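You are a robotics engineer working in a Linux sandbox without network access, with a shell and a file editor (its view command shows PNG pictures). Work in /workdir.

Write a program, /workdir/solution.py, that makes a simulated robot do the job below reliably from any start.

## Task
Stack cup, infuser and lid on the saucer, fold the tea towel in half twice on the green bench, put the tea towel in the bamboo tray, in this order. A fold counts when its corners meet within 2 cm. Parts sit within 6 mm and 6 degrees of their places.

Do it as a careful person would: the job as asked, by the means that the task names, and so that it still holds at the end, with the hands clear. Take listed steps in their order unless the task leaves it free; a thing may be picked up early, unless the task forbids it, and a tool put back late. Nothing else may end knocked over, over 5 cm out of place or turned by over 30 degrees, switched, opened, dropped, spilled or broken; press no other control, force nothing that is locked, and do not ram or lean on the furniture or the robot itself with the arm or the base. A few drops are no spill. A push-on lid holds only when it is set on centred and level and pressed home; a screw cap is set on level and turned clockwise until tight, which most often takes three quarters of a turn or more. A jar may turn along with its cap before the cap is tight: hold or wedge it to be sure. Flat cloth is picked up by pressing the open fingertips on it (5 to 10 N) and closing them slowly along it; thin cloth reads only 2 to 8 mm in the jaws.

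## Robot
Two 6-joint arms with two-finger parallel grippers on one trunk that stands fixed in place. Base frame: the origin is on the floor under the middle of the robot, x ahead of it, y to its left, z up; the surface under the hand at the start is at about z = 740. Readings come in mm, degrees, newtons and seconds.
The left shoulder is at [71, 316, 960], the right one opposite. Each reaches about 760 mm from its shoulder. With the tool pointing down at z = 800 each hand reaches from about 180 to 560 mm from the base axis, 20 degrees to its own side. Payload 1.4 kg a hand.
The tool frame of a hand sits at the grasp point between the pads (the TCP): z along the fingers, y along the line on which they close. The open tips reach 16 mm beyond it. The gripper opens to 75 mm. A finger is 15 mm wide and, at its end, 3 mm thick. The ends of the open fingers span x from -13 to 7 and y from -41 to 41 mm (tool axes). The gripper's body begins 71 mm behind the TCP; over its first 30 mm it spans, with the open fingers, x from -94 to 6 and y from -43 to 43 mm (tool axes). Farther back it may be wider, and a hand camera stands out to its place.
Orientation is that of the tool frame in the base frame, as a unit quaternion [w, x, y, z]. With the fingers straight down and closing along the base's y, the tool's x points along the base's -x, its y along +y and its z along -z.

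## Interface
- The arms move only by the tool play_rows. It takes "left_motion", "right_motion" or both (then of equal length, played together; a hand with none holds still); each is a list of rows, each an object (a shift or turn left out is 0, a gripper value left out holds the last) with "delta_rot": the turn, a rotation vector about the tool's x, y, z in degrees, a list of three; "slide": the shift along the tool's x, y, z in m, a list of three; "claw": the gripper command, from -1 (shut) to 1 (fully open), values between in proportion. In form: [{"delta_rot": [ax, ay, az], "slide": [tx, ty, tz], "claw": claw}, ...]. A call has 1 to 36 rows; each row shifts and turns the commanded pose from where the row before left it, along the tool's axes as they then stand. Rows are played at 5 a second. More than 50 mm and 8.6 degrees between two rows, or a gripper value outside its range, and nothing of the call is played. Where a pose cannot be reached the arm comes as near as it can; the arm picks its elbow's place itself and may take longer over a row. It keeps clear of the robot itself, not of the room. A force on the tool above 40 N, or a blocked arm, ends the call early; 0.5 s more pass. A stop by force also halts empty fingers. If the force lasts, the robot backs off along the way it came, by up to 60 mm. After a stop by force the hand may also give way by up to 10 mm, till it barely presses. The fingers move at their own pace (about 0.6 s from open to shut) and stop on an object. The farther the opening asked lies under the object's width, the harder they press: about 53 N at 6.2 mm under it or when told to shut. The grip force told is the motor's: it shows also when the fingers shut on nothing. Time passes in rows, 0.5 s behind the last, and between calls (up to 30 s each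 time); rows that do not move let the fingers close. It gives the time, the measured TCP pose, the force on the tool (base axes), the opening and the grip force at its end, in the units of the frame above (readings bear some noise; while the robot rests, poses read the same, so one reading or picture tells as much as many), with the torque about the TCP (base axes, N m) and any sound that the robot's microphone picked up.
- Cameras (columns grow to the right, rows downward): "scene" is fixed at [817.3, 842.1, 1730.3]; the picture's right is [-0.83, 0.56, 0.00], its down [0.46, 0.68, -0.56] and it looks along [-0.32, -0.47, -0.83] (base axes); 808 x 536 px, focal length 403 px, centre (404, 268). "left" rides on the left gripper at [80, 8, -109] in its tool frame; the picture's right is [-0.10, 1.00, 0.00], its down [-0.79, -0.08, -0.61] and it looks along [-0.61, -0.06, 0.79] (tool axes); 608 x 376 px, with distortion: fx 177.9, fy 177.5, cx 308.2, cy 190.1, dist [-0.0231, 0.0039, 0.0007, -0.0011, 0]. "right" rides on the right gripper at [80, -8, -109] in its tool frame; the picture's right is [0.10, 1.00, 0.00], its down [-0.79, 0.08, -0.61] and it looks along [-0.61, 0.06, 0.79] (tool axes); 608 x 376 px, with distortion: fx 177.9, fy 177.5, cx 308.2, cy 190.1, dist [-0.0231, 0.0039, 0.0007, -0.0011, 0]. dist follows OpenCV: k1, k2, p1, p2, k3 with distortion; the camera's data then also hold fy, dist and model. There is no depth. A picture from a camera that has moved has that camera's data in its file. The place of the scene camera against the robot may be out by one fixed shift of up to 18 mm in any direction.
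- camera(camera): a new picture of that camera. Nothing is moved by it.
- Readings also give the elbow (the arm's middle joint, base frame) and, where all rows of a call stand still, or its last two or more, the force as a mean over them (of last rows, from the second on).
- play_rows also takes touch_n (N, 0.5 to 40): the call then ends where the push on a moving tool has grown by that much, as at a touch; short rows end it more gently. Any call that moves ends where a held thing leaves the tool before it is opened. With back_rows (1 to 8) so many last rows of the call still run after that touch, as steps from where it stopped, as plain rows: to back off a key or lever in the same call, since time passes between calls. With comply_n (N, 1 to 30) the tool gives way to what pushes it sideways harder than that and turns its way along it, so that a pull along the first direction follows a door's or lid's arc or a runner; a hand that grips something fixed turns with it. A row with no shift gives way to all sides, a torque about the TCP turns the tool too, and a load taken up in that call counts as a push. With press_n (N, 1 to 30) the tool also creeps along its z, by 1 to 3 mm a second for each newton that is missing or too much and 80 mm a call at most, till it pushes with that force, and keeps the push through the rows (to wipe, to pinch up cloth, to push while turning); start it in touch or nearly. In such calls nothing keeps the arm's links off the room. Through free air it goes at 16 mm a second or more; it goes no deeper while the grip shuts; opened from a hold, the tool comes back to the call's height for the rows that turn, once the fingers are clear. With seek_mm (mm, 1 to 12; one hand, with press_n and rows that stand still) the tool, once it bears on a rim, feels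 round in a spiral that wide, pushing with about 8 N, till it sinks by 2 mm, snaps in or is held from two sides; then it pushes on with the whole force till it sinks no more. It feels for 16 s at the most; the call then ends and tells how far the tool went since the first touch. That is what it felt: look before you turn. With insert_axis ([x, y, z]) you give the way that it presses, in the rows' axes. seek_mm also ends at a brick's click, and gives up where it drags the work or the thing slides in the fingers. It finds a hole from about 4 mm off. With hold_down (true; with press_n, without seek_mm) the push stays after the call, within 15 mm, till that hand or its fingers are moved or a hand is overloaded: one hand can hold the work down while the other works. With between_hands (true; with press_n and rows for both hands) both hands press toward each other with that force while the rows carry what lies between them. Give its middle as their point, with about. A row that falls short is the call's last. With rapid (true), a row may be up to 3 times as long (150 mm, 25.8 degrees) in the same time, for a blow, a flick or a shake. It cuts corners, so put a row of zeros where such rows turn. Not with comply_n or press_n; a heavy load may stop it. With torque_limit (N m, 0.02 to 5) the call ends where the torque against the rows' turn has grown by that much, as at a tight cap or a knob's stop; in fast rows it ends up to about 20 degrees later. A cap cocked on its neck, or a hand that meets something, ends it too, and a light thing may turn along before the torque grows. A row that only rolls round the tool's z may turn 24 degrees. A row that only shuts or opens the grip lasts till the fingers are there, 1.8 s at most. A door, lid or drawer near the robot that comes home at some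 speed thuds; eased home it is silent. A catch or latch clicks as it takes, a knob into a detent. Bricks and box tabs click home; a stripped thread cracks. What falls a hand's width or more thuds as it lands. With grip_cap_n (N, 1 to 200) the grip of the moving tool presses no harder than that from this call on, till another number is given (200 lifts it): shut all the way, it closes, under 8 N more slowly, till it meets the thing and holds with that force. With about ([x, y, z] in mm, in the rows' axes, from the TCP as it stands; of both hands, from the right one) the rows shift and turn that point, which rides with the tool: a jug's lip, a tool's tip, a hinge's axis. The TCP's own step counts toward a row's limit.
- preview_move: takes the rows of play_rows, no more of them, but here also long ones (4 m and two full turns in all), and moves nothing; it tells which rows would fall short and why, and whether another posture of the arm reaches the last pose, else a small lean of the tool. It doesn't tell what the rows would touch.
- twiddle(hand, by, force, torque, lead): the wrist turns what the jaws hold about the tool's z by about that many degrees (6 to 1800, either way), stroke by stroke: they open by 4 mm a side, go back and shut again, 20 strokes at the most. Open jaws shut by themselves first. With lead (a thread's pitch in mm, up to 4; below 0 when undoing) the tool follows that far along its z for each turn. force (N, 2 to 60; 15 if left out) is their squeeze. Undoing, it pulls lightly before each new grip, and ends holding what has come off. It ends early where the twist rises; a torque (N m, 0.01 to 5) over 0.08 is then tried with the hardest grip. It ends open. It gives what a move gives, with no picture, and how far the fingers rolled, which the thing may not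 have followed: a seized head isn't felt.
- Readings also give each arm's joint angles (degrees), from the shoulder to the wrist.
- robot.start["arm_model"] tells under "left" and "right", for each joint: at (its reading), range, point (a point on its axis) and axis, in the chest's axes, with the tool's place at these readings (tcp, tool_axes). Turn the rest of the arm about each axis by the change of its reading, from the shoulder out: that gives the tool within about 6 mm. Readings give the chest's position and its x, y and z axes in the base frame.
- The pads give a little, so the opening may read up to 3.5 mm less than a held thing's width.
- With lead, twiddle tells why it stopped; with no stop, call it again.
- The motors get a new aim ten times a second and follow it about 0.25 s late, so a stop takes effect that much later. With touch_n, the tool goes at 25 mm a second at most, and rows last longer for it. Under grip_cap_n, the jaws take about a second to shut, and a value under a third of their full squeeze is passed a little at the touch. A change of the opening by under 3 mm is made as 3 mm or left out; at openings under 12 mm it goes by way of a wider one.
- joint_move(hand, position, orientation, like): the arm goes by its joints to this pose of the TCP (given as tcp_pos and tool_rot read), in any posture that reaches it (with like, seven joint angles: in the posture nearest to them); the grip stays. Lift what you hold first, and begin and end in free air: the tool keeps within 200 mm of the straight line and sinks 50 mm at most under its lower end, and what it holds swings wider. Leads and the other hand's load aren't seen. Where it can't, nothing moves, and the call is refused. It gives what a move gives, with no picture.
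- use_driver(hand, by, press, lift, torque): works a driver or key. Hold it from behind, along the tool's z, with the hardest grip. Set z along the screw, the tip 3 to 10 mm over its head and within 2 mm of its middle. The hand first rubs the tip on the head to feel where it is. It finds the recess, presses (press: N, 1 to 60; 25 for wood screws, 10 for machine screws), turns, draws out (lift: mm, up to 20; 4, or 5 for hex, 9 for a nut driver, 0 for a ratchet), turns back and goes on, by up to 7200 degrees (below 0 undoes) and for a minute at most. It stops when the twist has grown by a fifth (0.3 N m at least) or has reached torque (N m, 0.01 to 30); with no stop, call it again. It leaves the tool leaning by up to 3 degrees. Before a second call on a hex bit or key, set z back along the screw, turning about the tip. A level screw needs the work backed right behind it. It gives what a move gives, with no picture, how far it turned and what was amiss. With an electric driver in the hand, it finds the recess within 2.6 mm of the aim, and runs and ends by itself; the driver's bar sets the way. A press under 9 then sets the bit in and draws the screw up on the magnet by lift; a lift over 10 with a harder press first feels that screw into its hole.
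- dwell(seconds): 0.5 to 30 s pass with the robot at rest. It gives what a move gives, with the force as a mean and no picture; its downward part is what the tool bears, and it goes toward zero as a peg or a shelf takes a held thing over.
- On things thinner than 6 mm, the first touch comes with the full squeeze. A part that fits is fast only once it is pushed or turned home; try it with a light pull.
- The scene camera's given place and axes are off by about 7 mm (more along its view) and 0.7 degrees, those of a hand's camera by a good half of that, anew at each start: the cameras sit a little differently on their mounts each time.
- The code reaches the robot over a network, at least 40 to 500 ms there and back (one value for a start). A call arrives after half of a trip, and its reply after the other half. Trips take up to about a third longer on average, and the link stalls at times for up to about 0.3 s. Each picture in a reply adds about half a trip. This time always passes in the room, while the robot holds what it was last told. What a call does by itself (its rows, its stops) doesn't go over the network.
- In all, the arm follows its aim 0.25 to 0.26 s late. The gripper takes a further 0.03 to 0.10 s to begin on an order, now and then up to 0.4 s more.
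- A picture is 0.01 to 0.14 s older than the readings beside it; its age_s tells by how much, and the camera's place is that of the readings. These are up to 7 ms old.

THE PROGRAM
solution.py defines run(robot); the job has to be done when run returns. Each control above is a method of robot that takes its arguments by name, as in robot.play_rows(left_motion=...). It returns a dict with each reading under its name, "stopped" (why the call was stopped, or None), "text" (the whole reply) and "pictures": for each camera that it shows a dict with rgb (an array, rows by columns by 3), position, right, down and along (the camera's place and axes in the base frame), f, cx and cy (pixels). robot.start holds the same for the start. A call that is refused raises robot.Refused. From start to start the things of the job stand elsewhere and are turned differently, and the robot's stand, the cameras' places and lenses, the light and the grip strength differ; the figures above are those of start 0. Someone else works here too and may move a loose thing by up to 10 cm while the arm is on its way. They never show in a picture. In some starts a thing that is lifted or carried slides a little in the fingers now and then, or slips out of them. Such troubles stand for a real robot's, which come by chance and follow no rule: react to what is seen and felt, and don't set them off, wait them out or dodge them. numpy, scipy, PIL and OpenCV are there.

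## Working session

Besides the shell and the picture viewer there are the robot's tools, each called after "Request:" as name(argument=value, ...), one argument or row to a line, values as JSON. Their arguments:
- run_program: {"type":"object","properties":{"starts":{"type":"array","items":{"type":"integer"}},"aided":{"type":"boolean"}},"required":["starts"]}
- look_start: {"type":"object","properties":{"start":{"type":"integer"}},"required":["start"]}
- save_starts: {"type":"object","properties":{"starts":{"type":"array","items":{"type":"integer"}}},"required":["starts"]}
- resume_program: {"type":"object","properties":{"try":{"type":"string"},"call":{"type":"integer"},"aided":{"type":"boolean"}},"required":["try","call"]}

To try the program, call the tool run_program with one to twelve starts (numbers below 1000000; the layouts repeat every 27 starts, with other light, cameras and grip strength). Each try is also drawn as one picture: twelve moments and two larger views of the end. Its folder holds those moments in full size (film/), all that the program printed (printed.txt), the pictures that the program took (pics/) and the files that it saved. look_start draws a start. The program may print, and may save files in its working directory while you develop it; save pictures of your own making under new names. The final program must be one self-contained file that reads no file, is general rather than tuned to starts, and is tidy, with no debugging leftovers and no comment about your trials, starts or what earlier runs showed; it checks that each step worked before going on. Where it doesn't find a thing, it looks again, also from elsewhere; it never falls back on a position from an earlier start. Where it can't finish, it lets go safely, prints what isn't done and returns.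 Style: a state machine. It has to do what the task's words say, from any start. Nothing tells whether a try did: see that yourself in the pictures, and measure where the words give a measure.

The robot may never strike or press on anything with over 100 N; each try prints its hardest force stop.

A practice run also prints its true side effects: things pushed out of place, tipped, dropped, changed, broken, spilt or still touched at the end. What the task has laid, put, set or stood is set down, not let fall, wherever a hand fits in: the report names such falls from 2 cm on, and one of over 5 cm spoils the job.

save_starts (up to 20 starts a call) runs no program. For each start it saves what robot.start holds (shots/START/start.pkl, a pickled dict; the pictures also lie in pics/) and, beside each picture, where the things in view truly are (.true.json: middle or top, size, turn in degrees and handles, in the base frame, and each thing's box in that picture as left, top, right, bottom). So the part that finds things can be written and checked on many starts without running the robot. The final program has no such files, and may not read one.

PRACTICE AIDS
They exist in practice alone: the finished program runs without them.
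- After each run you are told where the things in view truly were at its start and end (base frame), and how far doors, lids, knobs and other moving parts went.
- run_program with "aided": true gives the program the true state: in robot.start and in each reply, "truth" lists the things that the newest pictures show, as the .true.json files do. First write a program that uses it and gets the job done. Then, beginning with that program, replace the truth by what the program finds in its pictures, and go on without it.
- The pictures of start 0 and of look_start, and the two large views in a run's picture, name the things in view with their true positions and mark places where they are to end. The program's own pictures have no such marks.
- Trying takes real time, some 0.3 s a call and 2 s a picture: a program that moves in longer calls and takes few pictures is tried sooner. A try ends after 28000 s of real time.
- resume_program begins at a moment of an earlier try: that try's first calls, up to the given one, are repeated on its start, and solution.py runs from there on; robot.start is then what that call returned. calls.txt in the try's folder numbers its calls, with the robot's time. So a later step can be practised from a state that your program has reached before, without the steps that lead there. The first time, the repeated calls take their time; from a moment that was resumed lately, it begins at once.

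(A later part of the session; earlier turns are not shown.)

```bash
cd /workdir; grep -il "slip\|left the tool\|leaves the tool" runs/*/printed.txt runs/*/calls.txt 2>/dev/null | head -20; ls runs/145_start136; cat src/a_geometry.py
```

```text
runs/005_start0/printed.txt
runs/006_start0/printed.txt
runs/006_start5/printed.txt
runs/008_start10/printed.txt
runs/129_start18/printed.txt
runs/129_start4/printed.txt
runs/138_start131/printed.txt
runs/139_start136/printed.txt
calls.txt
data.pkl
film
film.png
notes.txt
pics
printed.txt
solution.py
states.pkl
"""Stack a tea set on its saucer, fold a tea towel twice and lay it in the tray.

All lengths are in mm and all angles in degrees. The arms' readings are off by some degrees,
so every picture also refines a model of those errors against the edges of the bench, and all
planning is done in the corrected frame.
"""
from collections import Counter, namedtuple
from itertools import product

import cv2
import numpy as np
from scipy.ndimage import gaussian_filter1d, uniform_filter1d
from scipy.spatial.transform import Rotation

HANDS = ("left", "right")
UP = np.array([0.0, 0.0, 1.0])
BENCH_Z = 740.0
BENCH_HALF = np.array([350.0, 600.0])


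# ---------------------------------------------------------------------------- geometry

def rot_x(angle):
    c, s = np.cos(np.radians(angle)), np.sin(np.radians(angle))
    return np.array([[1, 0, 0], [0, c, -s], [0, s, c]])


def rot_y(angle):
    c, s = np.cos(np.radians(angle)), np.sin(np.radians(angle))
    return np.array([[c, 0, s], [0, 1, 0], [-s, 0, c]])


def rot_z(angle):
    c, s = np.cos(np.radians(angle)), np.sin(np.radians(angle))
    return np.array([[c, -s, 0], [s, c, 0], [0, 0, 1]])


def turn(vector):
    """Rotation matrix of a rotation vector."""
    return cv2.Rodrigues(np.radians(np.asarray(vector, float)))[0]


def turn_of(matrix):
    """Rotation vector of a rotation matrix."""
    return Rotation.from_matrix(matrix).as_rotvec(degrees=True)


def norm(vector):
    return np.linalg.norm(vector, axis=-1)


def unit(vector):
    vector = np.asarray(vector, float)
    return vector / (norm(vector)[..., None] + 1e-12)


def heading(vector):
    return np.degrees(np.arctan2(vector[1], vector[0]))


def towards(angle):
    return rot_z(angle)[:, 0]


def wrap(angle):
    return (angle + 180) % 360 - 180


def at(point, height):
    """The point that lies a given height over the bench at this place."""
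    return np.array([point[0], point[1], BENCH_Z + height])


def pointing_down(yaw=0.0, tilt=0.0, lean=0.0):
    """Tool axes with the fingers down, swung forward by tilt and sideways by lean."""
    return rot_z(yaw) @ rot_y(180 - tilt) @ rot_x(lean)


class Pose(namedtuple("Pose", "p R")):
    def __matmul__(self, other):
        return Pose(self.p + self.R @ other.p, self.R @ other.R)

    def inverse(self):
        return Pose(-self.R.T @ self.p, self.R.T)

    def apply(self, points):
        return np.asarray(points, float) @ self.R.T + self.p

    def shifted(self, shift):
        return Pose(self.p + shift, self.R)

    def nudged(self, twist):
        return Pose(self.p + twist[:3], turn(twist[3:6]) @ self.R)

    def twist_to(self, other):
        return np.r_[other.p - self.p, turn_of(other.R @ self.R.T)]


def jacobian(function, x, step=1e-3):
    value = function(x)
    columns = [(function(x + step * e) - value) / step for e in np.eye(len(x))]
    return value, np.array(columns).T


def robust_fit(residuals, start, mean, prior, scale, rounds=4):
    """Minimise Cauchy-weighted residuals under a Gaussian prior (given as information).

    Returns the optimum and the information that the residuals add there."""
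    x = np.array(start, float)
    r, J = jacobian(residuals, x)
    for _ in range(rounds):
        weight = 1 / (1 + (r / scale) ** 2) / max(1.0, scale)
        information = J.T @ (J * weight[:, None])
        x = x - np.linalg.solve(information + prior, J.T @ (weight * r) + prior @ (x - mean))
        r = residuals(x)
    return x, information


# ---------------------------------------------------------------------------- the arms

SIDE = {"left": 1.0, "right": -1.0}
SHOULDER = {hand: np.array([60.0, 300.0 * side, 960.0]) for hand, side in SIDE.items()}
UPPER_ARM, FOREARM, WRIST = 264.0, np.array([-60.0, 0.0, 245.0]), 74.0
TOOL = np.array([44.0, 0.0, 166.3])
JOINT_LOW = np.array([-148.0, -88.0, 2.0, -88.0, 2.0, -118.0])
JOINT_HIGH = np.array([173.0, 118.0, 175.0, 88.0, 178.0, 118.0])
TIP = 16.0
FULL_OPENING = 75.0
CAMERA_MOUNT = {
    hand: Pose(np.array([80.0, 7.9 * side, -109.5]),
               rot_z(-90 + 5.6 * side) @ rot_x(37.76) @ rot_z(179.9))
    for hand, side in SIDE.items()}
FINGER_BALLS = np.array([[-2, 2, 8, 8], [-9, 4, -12, 15], [-18, 10, -36, 22], [-26, 12, -55, 26]])
HAND_BALLS = np.array([[88, 0, -119, 20], [52, 0, -119, 12], [18, 0, -119, 14], [-44, 0, -122, 36],
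                       [-20, 18, -84, 30], [-20, -18, -84, 30], [-68, 18, -84, 30],
                       [-68, -18, -84, 30]])
TOOL_BALLS = 2 * len(FINGER_BALLS) + len(HAND_BALLS)


def forward(hand, q):
    """The tool's pose and a point and axis for each joint."""
    sign = -SIDE[hand]
    R = rot_z(sign * q[0])
    p = SHOULDER[hand]
    points, axes = [p], [sign * UP]
    for link, angle in (([20.0, 0, 0], q[1]), ([0, 0, UPPER_ARM], q[2]), (FOREARM, q[3])):
        p, R = p + R @ link, R @ rot_y(angle)
        points.append(p)
        axes.append(R[:, 1])
    p = p + WRIST * R[:, 2]
    R = R @ rot_x(sign * (q[4] - 90))
    points += [p, p]
    axes += [sign * R[:, 0], sign * R[:, 2]]
    R = R @ rot_z(sign * q[5])
    return Pose(p + R @ TOOL, R), np.array(points), np.array(axes)


def inverse(hand, pose):
    """Joint angles for a tool pose, and by how far the pose lies beyond the arm's length."""
    sign = -SIDE[hand]
    wrist = pose.p - pose.R @ TOOL - SHOULDER[hand]
    azimuth = heading(wrist)
    A = rot_z(-azimuth) @ pose.R
    swing = np.degrees(np.arcsin(np.clip(-A[1, 2], -1, 1)))
    pitch = np.degrees(np.arctan2(A[0, 2], A[2, 2])) % 360
    roll = heading(((rot_y(pitch) @ rot_x(swing)).T @ A)[:, 0])
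    out = norm(wrist[:2]) - 20 - WRIST * np.sin(np.radians(pitch))
    rise = wrist[2] - WRIST * np.cos(np.radians(pitch))
    fore, span = norm(FOREARM), np.hypot(out, rise)
    cosine = (span ** 2 - UPPER_ARM ** 2 - fore ** 2) / (2 * UPPER_ARM * fore)
    bend = np.arccos(np.clip(cosine, -1, 1))
    shoulder = np.degrees(np.arctan2(out, rise)
                          - np.arctan2(fore * np.sin(bend), UPPER_ARM + fore * np.cos(bend)))
    elbow = np.degrees(bend + np.arctan2(-FOREARM[0], FOREARM[2]))
    q = [sign * azimuth, shoulder, elbow, pitch - shoulder - elbow, 90 + sign * swing, sign * roll]
    return np.array(q), span - UPPER_ARM - fore


def in_reach(hand, pose, spare=12.0):
    """Whether the arm can take this pose with some length, and a few degrees, to spare."""
    q, beyond = inverse(hand, pose)
    return beyond < -spare and (q > JOINT_LOW + 6).all() and (q < JOINT_HIGH - 6).all()


def bearing(hand, point):
    return heading(point[:2] - SHOULDER[hand][:2])


def balls(hand, pose, opening):
    """Balls (x, y, z, radius) that cover the fingers, the hand and the arm, in this order."""
    _, points, axes = forward(hand, inverse(hand, pose)[0])
    finger = FINGER_BALLS + [0, opening / 2, 0, 0]
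    local = np.vstack([finger, finger * [1, -1, 1, 1], HAND_BALLS])
    steps = np.linspace(0, 1, 5)[:, None]
    arm = np.vstack([points[4] + 70 * SIDE[hand] * axes[4], points[4],
                     points[3] + steps * (points[2] - points[3]),
                     points[2] + steps * (points[1] - points[2])])
    radii = np.r_[local[:, 3], 38, 40, 45, 45, 50, 60, 60, 60, 45, 42, 42, 45]
    return np.c_[np.vstack([pose.apply(local[:, :3]), arm]), radii]


def gravity_torques(hand, q):
    """What the links' weight asks of the four middle joints, in N m."""
    tool, points, axes = forward(hand, q)
    centres = np.array([*((points[1:4] + points[2:5]) / 2), points[4] + 54 * tool.R[:, 2]])
    weights = 9.81e-3 * np.array([1.24, 0.85, 0.46, 1.1])
    arms = np.array([weights[j:] @ (centres[j:] - points[j + 1]) for j in range(4)])
    return arms[:, 0] * axes[1:5, 1] - arms[:, 1] * axes[1:5, 0]
```

```bash
cd /workdir; cat src/b_pictures.py src/c_parts.py
```

```text
# ---------------------------------------------------------------------------- pictures

BEAM = np.array([[x, y, z] for x in (-100, 165) for y in (-440, 440) for z in (810, 872)], float)
FINGER_OUTER = np.array([[5.5, 21.7, -41.1], [5.5, 8.3, -9.1], [5.5, 3.0, 16.0], [5.5, 0.8, 16.0]])
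FINGER_INNER = np.array([[-12.5, 0.0, 8.9], [-36.5, 0.0, -31.1]])
FINGER_HULL = np.array([[6, 0, 16], [6, 4, 16], [-9, 0, 16], [6, 0, -64], [6, 30, -60],
                        [-58, 0, -64], [-58, 30, -64]], float)
HAND_IN_PICTURE = np.array([[225, 376], [190, 325], [180, 275], [240, 254], [380, 254],
                            [440, 275], [430, 325], [395, 376]], np.int32)
FAINT = 0.7
ANY_EDGE = 0.3
CIRCLE = np.array([towards(angle) for angle in range(0, 360, 5)])


def lattice(limits, step):
    """The points of a regular grid that reaches so far to all sides of the origin."""
    axes = [np.arange(-(limit // step), limit // step + 1) * step for limit in limits]
    return np.stack(np.meshgrid(*axes), -1).reshape(-1, len(axes))


def ramp(values, low, high):
    return np.clip((values - low) / (high - low), 0, 1)


def sample(image, pixels, outside=0.0):
    """Bilinear values of a float image at an array of pixel positions."""
    flat = pixels.reshape(-1, pixels.shape[-2], 2).astype(np.float32)
    values = cv2.remap(image, flat, None, cv2.INTER_LINEAR, borderValue=(outside,) * 3)
    return values.reshape(pixels.shape[:-1] + image.shape[2:])


def greenest(chroma):
    """The greenest of the colours that fill a good part of a picture."""
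    counts, cool, dull = np.histogram2d(*chroma.T, bins=80, range=[(-0.6, 1.0)] * 2)
    counts = cv2.boxFilter(counts, -1, (5, 5), normalize=False)
    peaks = (counts == cv2.dilate(counts, np.ones((7, 7)))) & (counts > 0.04 * len(chroma))
    rows, columns = np.nonzero(peaks | (counts == counts.max()))
    best = np.argmax(cool[rows] + dull[columns])
    return np.array([cool[rows[best]], dull[columns[best]]]) + 0.01


class Picture:
    """A picture with its lens, its camera's pose and maps of the colours that matter."""

    def __init__(self, data, pose, bench_chroma=None):
        self.pose = pose
        self.focal = np.array([data["f"], data.get("fy", data["f"])])
        self.centre = np.array([data["cx"], data["cy"]]) - 0.5
        self.dist = np.array(data.get("dist", np.zeros(5)), float)
        self.rgb = np.asarray(data["rgb"], np.float32)
        self.clear = np.ones(self.rgb.shape[:2], np.float32)
        self.smooth = cv2.GaussianBlur(self.rgb, (0, 0), 0.7)
        self.grain = 1.0 + np.median(norm(self.smooth[2::3, ::3] - self.smooth[:-2:3, ::3]))
        level = np.log(self.smooth + 4)
        chroma = level[..., 1:2] - level[..., ::2]
        some, light = chroma[::3, ::3].reshape(-1, 2), level[::3, ::3].mean(-1).ravel()
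        self.bench_chroma = greenest(some) if bench_chroma is None else bench_chroma
        self.bench_light = np.median(light)
        for radius in (0.09, 0.06):
            near = norm(some - self.bench_chroma) < radius
            if near.sum() > 300:
                self.bench_chroma = np.median(some[near], axis=0)
                self.bench_light = np.median(light[near])
        cool, dull = np.moveaxis(chroma - self.bench_chroma.astype(np.float32), -1, 0)
        self.dark = np.float32(self.bench_light) - level.mean(-1)
        self.green = ramp(np.hypot(cool, dull), 0.17, 0.09)
        self.foreign = 1 - self.green
        self.teal = ramp(cool, -0.06, 0.06) * ramp(dull, -0.07, -0.14) * ramp(dull, -0.40, -0.32)
        self.grey = ramp(np.hypot(cool + 0.2, dull + 0.2), 0.19, 0.11)
        self.warm = ramp(cool, -0.06, -0.14)
        self.blue = ramp(dull, -0.29, -0.37)
        self.wood = ramp(cool, -0.15, -0.25) * ramp(dull, 0.0, 0.1)
        self.cloth = self.foreign * (1 - self.wood) * np.maximum(self.blue, ramp(dull, -0.02, -0.08))

    def project(self, points, pose=None):
        """Pixels of points; those out of the lens's field come far outside the picture."""
        pose = self.pose if pose is None else pose
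        local = (np.asarray(points, float) - pose.p) @ pose.R
        depth = np.maximum(local[..., 2], 1e-3)
        x, y = local[..., 0] / depth, local[..., 1] / depth
        r2 = np.minimum(x * x + y * y, 9.0)
        k1, k2, p1, p2, k3 = self.dist
        gain = 1 + r2 * (k1 + r2 * (k2 + r2 * k3))
        x, y = np.clip(x, -9, 9), np.clip(y, -9, 9)
        bent = np.stack([x * gain + 2 * p1 * x * y + p2 * (r2 + 2 * x * x),
                         y * gain + 2 * p2 * x * y + p1 * (r2 + 2 * y * y)], -1)
        return bent * self.focal + self.centre

    def rays(self, pixels):
        """Unit directions of pixels, in the camera's axes."""
        bent = (np.asarray(pixels, float) - self.centre) / self.focal
        flat = cv2.undistortPoints(bent[:, None], np.eye(3), self.dist)[:, 0]
        return unit(np.c_[flat, np.ones(len(flat))])

    def bench_border(self):
        """Rays of the pixels at which the outline of all that is green ends in plain view."""
        green = (cv2.GaussianBlur(self.green * self.clear, (0, 0), 1.0) > 0.5).astype(np.uint8)
        count, labels, stats, _ = cv2.connectedComponentsWithStats(green)
        large = stats[:, cv2.CC_STAT_AREA] > 0.04 * green.sum()
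        large[0] = False
        contours = cv2.findContours(large[labels].astype(np.uint8), cv2.RETR_EXTERNAL,
                                    cv2.CHAIN_APPROX_NONE)[0]
        if not contours:
            return np.zeros((0, 3))
        pixels = np.vstack(contours)[::3, 0]
        rays = self.rays(pixels)
        flat = (rays[:, :2] / rays[:, 2:] * self.focal).astype(np.float32)
        hull = cv2.convexHull(flat)
        outermost = np.array([cv2.pointPolygonTest(hull, p, True) < 3 for p in flat.tolist()])
        inner = cv2.erode(self.clear, np.ones((7, 7)), borderValue=0)
        return rays[outermost & (inner[pixels[:, 1], pixels[:, 0]] > 0)]

    def sees(self, points):
        return sample(self.clear, self.project(points))

    def hide(self, points, margin=0, pose=None):
        """Leave out what lies behind the convex hull of these points."""
        hull = cv2.convexHull(np.round(self.project(points, pose)).astype(np.int32))
        cv2.fillConvexPoly(self.clear, hull, 0.0)
        if margin:
            cv2.polylines(self.clear, [hull], True, 0.0, 2 * margin)

    def hide_balls(self, some):
        for *centre, radius in some:
            ray = centre - self.pose.p
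            if ray @ self.pose.R[:, 2] > max(0.3 * norm(ray), radius):
                across = unit(np.cross(ray, self.pose.R[:, 1]))
                plane = np.array([across, np.cross(unit(ray), across)])
                self.hide(centre + (radius + 6) * CIRCLE[::6, :2] @ plane)

    def hide_ahead(self, points, margin):
        """Leave out the hull of those points that lie well in front of the camera."""
        local = self.pose.inverse().apply(points)
        ahead = points[local[:, 2] > 0.35 * norm(local)]
        if len(ahead) > 2:
            self.hide(ahead, margin)

    def hide_beam(self, margin=5):
        steps = np.linspace(0, 1, 12)[:, None, None]
        self.hide_ahead((BEAM[:, None, None] * steps + BEAM * (1 - steps)).reshape(-1, 3), margin)

    def hide_hand(self, mount, opening):
        cv2.fillPoly(self.clear, [HAND_IN_PICTURE], 0.0)
        for side in (1, -1):
            self.hide((FINGER_HULL + [0, opening / 2, 0]) * [1, side, 1], 2, mount)

    def across(self, points, onward, pose=None):
        """The pixels of points on a line, and its normals there: to the right of its way."""
        pixels = self.project(points, pose)
        return pixels, unit(self.project(onward, pose) - pixels)[:, ::-1] * [-1, 1]

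    def edginess(self, pixels, normal, inside):
        """How much pixels lie on an edge across these normals, with one kind of pixel behind it."""
        change = sample(self.smooth, pixels + normal) - sample(self.smooth, pixels - normal)
        step = sample(inside, pixels - 1.5 * normal) - sample(inside, pixels + 1.5 * normal)
        return np.sqrt(norm(change)) * (ANY_EDGE + np.clip(step, 0, 1)) * sample(self.clear, pixels)

    def edges(self, points, onward, reach, inside, pose=None, outermost=False, strict=True):
        """Look across a predicted line for edges with one kind of pixel on their left; unless
        strict, others will do too. onward holds points a little farther along the line.

        Returns which points found their edge, the edges' pixels and the line's normals."""
        pixels, normal = self.across(points, onward, pose)
        along = normal[:, ::-1] * [1, -1]
        offsets = np.arange(-2 * reach - 10, 2 * reach + 11) / 2
        lines = pixels[:, None] + offsets[None, :, None] * normal[:, None]

        def band(image):
            return sum(sample(image, lines + k * along[:, None]) for k in (-1, 0, 1)) / 3

        slope = norm(gaussian_filter1d(band(self.rgb), 1.4, axis=1, order=1))
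        share = uniform_filter1d(band(inside), 3, axis=1)
        step = np.clip(np.roll(share, 4, axis=1) - np.roll(share, -4, axis=1), 0, 1)
        valid = (slope >= np.roll(slope, 1, axis=1)) & (slope > np.roll(slope, -1, axis=1))
        valid &= (abs(offsets) <= reach) & (slope > 1)
        valid &= uniform_filter1d(band(self.clear), 13 if strict else 7, axis=1) > 0.99
        valid &= (step > 0.4) | (not strict) & (slope > FAINT * self.grain)
        score = valid * np.sqrt(slope) * (ANY_EDGE + step)
        score *= np.exp(offsets / 6 if outermost else -0.5 * (offsets / reach) ** 2)
        rows = np.flatnonzero(valid.any(1))
        best = score[rows].argmax(1)
        a, b, c = (slope[rows, best + k] for k in (-1, 0, 1))
        found = offsets[best] + 0.25 * (a - c) / (a - 2 * b + c - 1e-9)
        return rows, pixels[rows] + found[:, None] * normal[rows], normal[rows]


def outline(corners, spacing, margin=0.0):
    """Points along a polygon, and for each a point a little farther along."""
    points, onward = [], []
    for a, b in zip(corners, np.roll(corners, -1, axis=0)):
        steps = np.arange(margin + spacing / 2, norm(b - a) - margin, spacing)[:, None]
        points.append(a + steps * unit(b - a))
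        onward.append(a + (steps + 1) * unit(b - a))
    return np.vstack(points), np.vstack(onward)


def rectangle(half, height=0.0):
    return np.array([[sx * half[0], sy * half[1], height]
                     for sx, sy in ((-1, -1), (1, -1), (1, 1), (-1, 1))], float)


def level_pose(x, y, yaw):
    return Pose(np.array([x, y, BENCH_Z]), rot_z(yaw))


def off_bench(rays, view, bench):
    """By what angle, in radians, a camera's rays pass outside the bench."""
    corners = view.inverse().apply(bench.apply(rectangle(BENCH_HALF)))
    return (rays @ unit(np.cross(corners, np.roll(corners, -1, axis=0))).T).max(1)


class Plan:
    """A regular grid over the bench, on which pictures are laid as if seen from above."""

    def __init__(self, middle, half, cell):
        self.cell = cell
        self.xs = middle[0] + np.arange(-half[0], half[0] + cell, cell)
        self.ys = middle[1] + np.arange(-half[1], half[1] + cell, cell)
        self.xy = np.stack(np.meshgrid(self.xs, self.ys, indexing="ij"), -1)

    def pixels(self, picture, height):
        level = np.full(self.xy.shape[:2] + (1,), BENCH_Z + height)
        return picture.project(np.concatenate([self.xy, level], -1))

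    def mean(self, pictures, colour, height):
        """How much of a colour the pictures that see a place show there."""
        hits, seen = 0.0, 1e-3
        for picture in pictures:
            pixels = self.pixels(picture, height)
            clear = sample(picture.clear, pixels)
            hits, seen = hits + clear * sample(getattr(picture, colour), pixels), seen + clear
        return hits / seen

    def best(self, score):
        index = np.unravel_index(np.argmax(score), score.shape)
        return self.xy[index].copy(), float(score[index])

    def box_sum(self, values, half):
        size = tuple(2 * int(round(h / self.cell)) + 1 for h in half[::-1])
        return cv2.boxFilter(values, -1, size, normalize=False, borderType=cv2.BORDER_CONSTANT)


# ---------------------------------------------------------------------------- calibration

class Calibration:
    """A Kalman filter over the errors of both arms, of the cameras, and the bench's place.

    For each arm: joint offsets (6), joint give per N m (4), base shift (3), base tilt (2),
    camera shift (3) and camera turn (3). Then the scene camera's twist and the bench."""

    PART = {"left": np.arange(21), "right": np.arange(21, 42), "scene": np.arange(42, 48)}
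    BENCH = np.arange(48, 51)
    ARM_MEAN = np.r_[np.zeros(6), 0.05, 0.02, 0.35, 0.55, np.zeros(4), -0.6, np.zeros(6)]
    ARM_SPREAD = np.r_[0.7, 0.8, 0.8, 3, 2, 2, 0.03, 0.08, 0.15, 0.3, 12, 8, 5, 0.15, 0.2,
                       3, 3, 3, 0.3, 0.3, 0.3]
    ARM_DRIFT = np.r_[[0.02] * 6, np.zeros(4), [0.15] * 3, np.zeros(8)]
    POSE_NOISE = np.r_[[0.6] * 3, [0.07] * 3, [0.5, 0.5, 0.01]]

    def __init__(self, bench):
        self.x = np.r_[self.ARM_MEAN, self.ARM_MEAN, np.zeros(6), bench, 0.0]
        spread = np.r_[self.ARM_SPREAD, self.ARM_SPREAD, [11] * 3, [0.5] * 3, 30, 30, 1.0]
        self.P = np.diag(spread ** 2)
        for shared, sigma in (([13, 34], 0.3), ([14, 35], 0.6)):
            self.P[np.ix_(shared, shared)] += sigma ** 2

    @property
    def bench(self):
        return level_pose(*self.x[self.BENCH])

    def error(self, hand, q, part=None, torques=None):
        """The rigid motion that takes the tool from where it is read to where it is."""
        part = self.x[self.PART[hand]] if part is None else part
        torques = gravity_torques(hand, q) if torques is None else torques
        bent = q + part[:6] + np.r_[0, part[6:10] * torques, 0]
        tilt = turn([part[13], part[14], 0])
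        base = Pose(SHOULDER[hand] - tilt @ SHOULDER[hand] + part[10:13], tilt)
        return base @ forward(hand, bent)[0] @ forward(hand, q)[0].inverse()

    def true_pose(self, hand, read):
        return self.error(hand, inverse(hand, read)[0]) @ read

    def read_pose(self, hand, true):
        read = true
        for _ in range(3):
            read = self.error(hand, inverse(hand, read)[0]).inverse() @ true
        return read

    def mount(self, hand, part=None):
        part = self.x[self.PART[hand]] if part is None else part
        return CAMERA_MOUNT[hand].nudged(part[15:21])

    def knows_mount(self, hand):
        index = self.PART[hand][15:18]
        return self.P[index, index].sum() < 0.5

    def camera(self, name, read):
        """The camera's true pose as a function of its share of the state."""
        if name == "scene":
            return read.nudged
        q = inverse(name, read)[0]
        torques = gravity_torques(name, q)
        return lambda part: self.error(name, q, part, torques) @ read @ self.mount(name, part)

    def absorb(self, index, H, spread, local, information):
        """Take in the optimum of a fit over local quantities H x with the given prior spread."""
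        gain = self.P[:, index] @ H.T @ np.linalg.inv(spread)
        after = np.linalg.inv(np.linalg.inv(spread) + information)
        self.x = self.x + gain @ local
        self.P = self.P - gain @ (spread - after) @ gain.T

    def fit_bench(self, name, read, picture):
        """Refine the state so that the bench's edges lie where the picture shows them."""
        share, camera = self.PART[name], self.camera(name, read)
        if name != "scene":
            self.P[share, share] += self.ARM_DRIFT ** 2
        pose, bench = camera(self.x[share]), self.x[self.BENCH]
        index = np.r_[share, self.BENCH]
        H = np.zeros((9, len(index)))
        H[:6, :-3] = jacobian(lambda part: pose.twist_to(camera(part)), self.x[share])[1]
        H[6:, -3:] = np.eye(3)
        spread = H @ self.P[np.ix_(index, index)] @ H.T + np.diag(self.POSE_NOISE ** 2)
        rim, onward = outline(rectangle(BENCH_HALF), 12.0, 10.0)
        local, doubt = np.zeros(9), np.sqrt(np.trace(spread[3:6, 3:6]))
        if doubt > 0.5:
            picture.hide_beam(5 + int(6 * doubt))
            rays = picture.bench_border()

            def beyond(y):
                return picture.focal[0] * off_bench(rays, pose.nudged(y), level_pose(*(bench + y[6:])))

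            for scale in (20, 10, 5, 2, 1):
                local = robust_fit(beyond, local, 0, np.linalg.inv(spread), scale)[0]
        for reach, scale in ((8, 1.2), (3, 0.6)):
            frame = level_pose(*(bench + local[6:]))
            rows, pixels, normal = picture.edges(frame.apply(rim), frame.apply(onward), reach,
                                                 picture.green, pose.nudged(local), reach > 4)
            if len(rows) < 20:
                picture.pose = pose
                return

            def residuals(y):
                points = level_pose(*(bench + y[6:])).apply(rim[rows])
                return ((picture.project(points, pose.nudged(y)) - pixels) * normal).sum(1)

            local, information = robust_fit(residuals, local, 0, np.linalg.inv(spread), scale, 6)
        if np.mean(abs(residuals(local)) < 1.2) > 0.6:
            self.absorb(index, H, spread, local, information)
        picture.pose = camera(self.x[share])

    def belied_by(self, picture):
        """Whether a picture from well above shows the bench where it should not be."""
        outside = picture.focal[0] * off_bench(picture.bench_border(), picture.pose, self.bench) > 3
        return picture.pose.p[2] > BENCH_Z + 250 and outside.sum() > 14

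    def forget(self, hand):
        """Drop what was learnt about an arm's joints and base."""
        index = self.PART[hand][:15]
        self.P[index] = self.P[:, index] = 0
        self.x[index], self.P[index, index] = self.ARM_MEAN[:15], self.ARM_SPREAD[:15] ** 2

    def fit_fingers(self, hand, picture, opening):
        """Refine the camera's mount so that the empty fingers lie where the picture shows them."""
        points, onward = [], []
        for a, b in (*zip(FINGER_OUTER, FINGER_OUTER[1:]), FINGER_INNER):
            steps = a + np.linspace(0.15, 0.85, 8)[:, None] * (b - a) + [0, opening / 2, 0]
            for side in (1, -1):
                points.append(steps * [1, side, 1])
                onward.append((steps + side * unit(b - a)) * [1, side, 1])
        points, onward = np.vstack(points), np.vstack(onward)
        index = self.PART[hand][15:21]
        spread = self.P[np.ix_(index, index)] + np.diag([0.4] * 3 + [0.02] * 3) ** 2
        prior, mount = np.linalg.inv(spread), self.mount(hand)
        finger = (picture.foreign * (1 - picture.blue) * (1 - picture.teal)
                  * ramp(picture.dark, -0.45, -0.2))
        shifts = lattice([10, 10, 10], 1.0)
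        score = picture.edginess(picture.project(points - shifts[:, None], mount),
                                 picture.across(points, onward, mount)[1], finger).mean(1)
        score *= np.exp(-0.008 * (shifts @ prior[:3, :3] * shifts).sum(1))
        local = np.r_[shifts[np.argmax(score)], 0, 0, 0]
        for scale in (1.0, 0.5):
            rows, pixels, normal = picture.edges(points, onward, 2, finger, mount.nudged(local))
            if len(rows) < 0.6 * len(points):
                return

            def residuals(y):
                return ((picture.project(points[rows], mount.nudged(y)) - pixels) * normal).sum(1)

            local, information = robust_fit(residuals, local, 0, prior, scale)
        self.absorb(index, np.eye(6), spread, local, information / 3)


def find_bench(picture):
    """The middle of the bench, roughly, from a picture that shows most of it."""
    plan = Plan((500, 0), (900, 1300), 8.0)
    pixels = plan.pixels(picture, 0)
    green = sample(picture.green, pixels)
    return plan.best(plan.box_sum(green - 0.25 * sample(picture.clear, pixels), BENCH_HALF))[0]


# ---------------------------------------------------------------------------- the tea set

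def rings(*circles, step=1):
    return np.vstack([radius * CIRCLE[::step] + height * UP for radius, height in circles])


def upright(point):
    return Pose(np.array(point, float), np.eye(3))


def slant(pose):
    return np.degrees(np.arccos(np.clip(pose.R[2, 2], -1, 1)))


class Part:
    """A round part. Its pose has the origin in the middle of its foot and z along its axis.

    seat: the height of its foot in the finished stack. entry: how far it goes into the part
    under it. profile: (radius, height) of its outside, from the foot up. patches: (colour, points)
    that it shows from above, with x leading away from the camera. mouth: the colour and radius
    of its opening."""

    def __init__(self, name, seat, entry, colour, profile, patches, mouth=None):
        self.name, self.seat, self.entry = name, seat, entry
        self.colour, self.mouth = colour, mouth
        self.radius, self.height = np.max(profile, axis=0)
        self.profile = np.array([(0, 0), *profile, (0, self.height)], float)
        self.hull = rings(*profile, step=3)
        around = (self.radius + 9) * CIRCLE[::4]
        around[:, 2] = (around[:, 0] > 0) * max(z for r, z in profile if r > 0.7 * self.radius)
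        self.patches = [(colour, 1, points) for colour, points in patches]
        self.patches.append((patches[0][0], 0, around))

    def likeness(self, pictures, places, level):
        """For each place, from 0 to 1, how much the pictures show this part standing there."""
        score = np.ones(len(places))
        for colour, wanted, points in self.patches:
            hits, seen = np.full(len(places), 0.02), np.full(len(places), 0.1)
            for picture in pictures:
                away = unit(places - picture.pose.p[:2])
                axes = np.stack([away, away[:, ::-1] * [-1, 1]], 1)
                xy = places[:, None] + np.einsum("sk,pkd->psd", points[:, :2], axes)
                z = np.broadcast_to(level + points[:, 2:], xy.shape[:2] + (1,))
                pixels = picture.project(np.concatenate([xy, z], -1))
                clear = sample(picture.clear, pixels)
                match = 1 - abs(wanted - sample(getattr(picture, colour), pixels))
                hits += (clear * match).mean(1)
                seen += clear.mean(1)
            score *= hits / seen
        return score

    def search(self, pictures, places, level=BENCH_Z):
        """The likeliest of some places for the part to stand at, and its likeness there."""
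        middles = np.c_[places, np.full(len(places), level + 0.7 * self.height)]
        bare = [sample(picture.green * picture.clear, picture.project(middles))
                for picture in pictures]
        places = places[np.mean(bare, axis=0) <= max(0.6, np.min(bare))]
        score = self.likeness(pictures, places, level)
        return upright([*places[np.argmax(score)], level]), score.max()

    def silhouette(self, eye):
        """The points at which an eye sees the part end, and the outline's ways there."""
        corners, sides = self.profile, np.diff(self.profile, axis=0)
        out, rise = (sides[:, ::-1] * [1, -1]).T
        level = rise * eye[2] - out * corners[:-1, 0] - rise * corners[:-1, 1]
        facing = (out[:, None] * (CIRCLE @ eye) + level[:, None] > 0).astype(int)
        points, along = [], []
        for (radius, height), sense in zip(corners[1:], np.diff(facing, axis=0)):
            some = np.flatnonzero(sense)[::max(1, round(24 / radius))]
            points.append(radius * CIRCLE[some] + height * UP)
            along.append(sense[some, None] * np.cross(UP, CIRCLE[some]))
        for corner, side, cosine in zip(corners, sides, -level / (out * norm(eye[:2]) + 1e-9)):
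            for sense in (1, -1) if abs(cosine) < 1 else ():
                axes = np.array([towards(heading(eye) + sense * np.degrees(np.arccos(cosine))), UP])
                steps = np.arange(1.5, norm(side) - 1, 2.5)[:, None]
                points.append((corner + steps * unit(side)) @ axes)
                along.append(np.tile(sense * unit(side) @ axes, (len(steps), 1)))
        points, along = np.vstack(points), np.vstack(along)
        rays = points + np.arange(1.5, 2 * self.radius, 1.5)[:, None, None] * unit(eye - points)
        solid = np.interp(rays[..., 2], corners[:, 1], corners[:, 0], left=0, right=0)
        shown = (norm(rays[..., :2]) > solid - 0.3).all(0)
        return points[shown], along[shown]

    def lines(self, pictures, pose):
        """The lines that the part would show: for each its picture, its points, points a little
        farther along, and the map of the colour that lies inside it."""
        seated = abs(pose.p[2] - BENCH_Z - self.seat) < min(8, self.seat / 2)
        for picture in pictures:
            eye = pose.inverse().apply(picture.pose.p)
            lines = [(self.colour, *self.silhouette(eye))]
            if self.mouth and eye[2] > self.height + 10:
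                lines.append((self.mouth[0], rings((self.mouth[1], self.height)),
                              np.cross(UP, CIRCLE)))
            for colour, points, along in lines:
                shown = picture.sees(pose.apply(points)) > 0.5
                shown &= points[:, 2] >= seated * self.entry
                if shown.any():
                    yield picture, points[shown], (points + along)[shown], getattr(picture, colour)

    def align(self, pictures, pose, sideways, upward):
        """Shift a pose, by up to so much, to where the part's lines meet the strongest edges."""
        limits = np.array([sideways, sideways, upward])
        shifts = lattice(limits, 1.5)
        score = np.ones(len(shifts))
        for picture, points, onward, inside in self.lines(pictures, pose):
            normal = picture.across(pose.apply(points), pose.apply(onward))[1]
            pixels = picture.project(pose.apply(points) + shifts[:, None])
            score += picture.edginess(pixels, normal, inside).sum(1)
        return pose.shifted(shifts[np.argmax(score * (1 - 0.04 * norm(shifts / limits) ** 2))])

    def fit(self, pictures, pose, sideways, upward, tilt):
        """Refine a pose, which may be off by about so much, on the part's edges.

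        Returns the pose and the share of the lines in view that bears it out."""
        prior = np.diag((np.array([sideways, sideways, upward, tilt, tilt, 0.01]) / 2) ** -2)
        middle = upright(0.7 * self.height * UP)

        def moved(twist):
            return (pose @ middle).nudged(twist) @ middle.inverse()

        def residuals(twist):
            return np.concatenate([
                ((picture.project(moved(twist).apply(points)) - pixels) * normal).sum(1)
                for picture, points, pixels, normal in found])

        twist = pose.twist_to(self.align(pictures, pose, sideways, upward))
        for reach, scale in ((3, 1.5), (2, 1.0), (2, 0.6)):
            found, seen, guess = [], 0, moved(twist)
            for picture, points, onward, inside in self.lines(pictures, guess):
                rows, *edges = picture.edges(guess.apply(points), guess.apply(onward), reach,
                                             inside, strict=False)
                found.append((picture, points[rows], *edges))
                seen += len(points)
            if sum(len(edges[1]) for edges in found) < 12:
                return pose, 0.0
            twist = robust_fit(residuals, twist, 0, prior, scale)[0]
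        return moved(twist), (abs(residuals(twist)) < 1).sum() / seen

    def hide(self, pictures, pose):
        for picture in pictures:
            if (picture.pose.inverse().apply(pose.apply(self.hull))[:, 2] > 10).all():
                picture.hide(pose.apply(self.hull), 1)


SAUCER = Part("saucer", 0.0, 0.0, "teal", [(34, 0), (60, 13), (62.2, 16), (62, 17)],
              [("teal", rings((55, 14), (44, 10), step=4))])
CUP = Part("cup", 5.0, 12.0, "teal", [(31, 0), (34, 7), (36, 35), (36, 72)],
           [("warm", rings((22, 72), (8, 72), step=8)),
            ("teal", np.vstack([34 * CIRCLE[24:49:4] + z * UP for z in (35, 50, 65)]))],
           ("warm", 32.5))
INFUSER = Part("infuser", 33.0, 44.0, "foreign",
               [(24.4, 0), (26.5, 3), (29.3, 44), (36, 44), (36, 47), (29.3, 47), (29.2, 58)],
               [("grey", rings((31, 46), step=4)), ("grey", rings((16, 58), step=8))],
               ("dark", 26.3))
LID = Part("lid", 84.5, 6.5, "teal",
           [(25, 0), (25, 6.5), (31, 6.5), (31, 9.5), (20, 13), (8.5, 15), (8.5, 29), (5.5, 31)],
           [("teal", rings((25, 8), (13, 12), step=6))])
STACK = (SAUCER, CUP, INFUSER, LID)
HANDLE = np.array([[45, 0, 57], [54, 0, 56], [60, 0, 47], [61, 0, 36], [55, 0, 24], [45, 0, 18]])


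def find_handle(pictures, cup):
    """The heading of the cup's handle. The cup's body has to be hidden in the pictures."""
    angles = np.arange(0, 360, 5)
    points = np.array([cup.apply(HANDLE @ rot_z(angle).T) for angle in angles])
    score = sum((picture.sees(points) * (sample(picture.teal, picture.project(points)) - 0.4)).sum(1)
                for picture in pictures)
    return angles[np.argmax(gaussian_filter1d(score, 1.0, mode="wrap"))]
```

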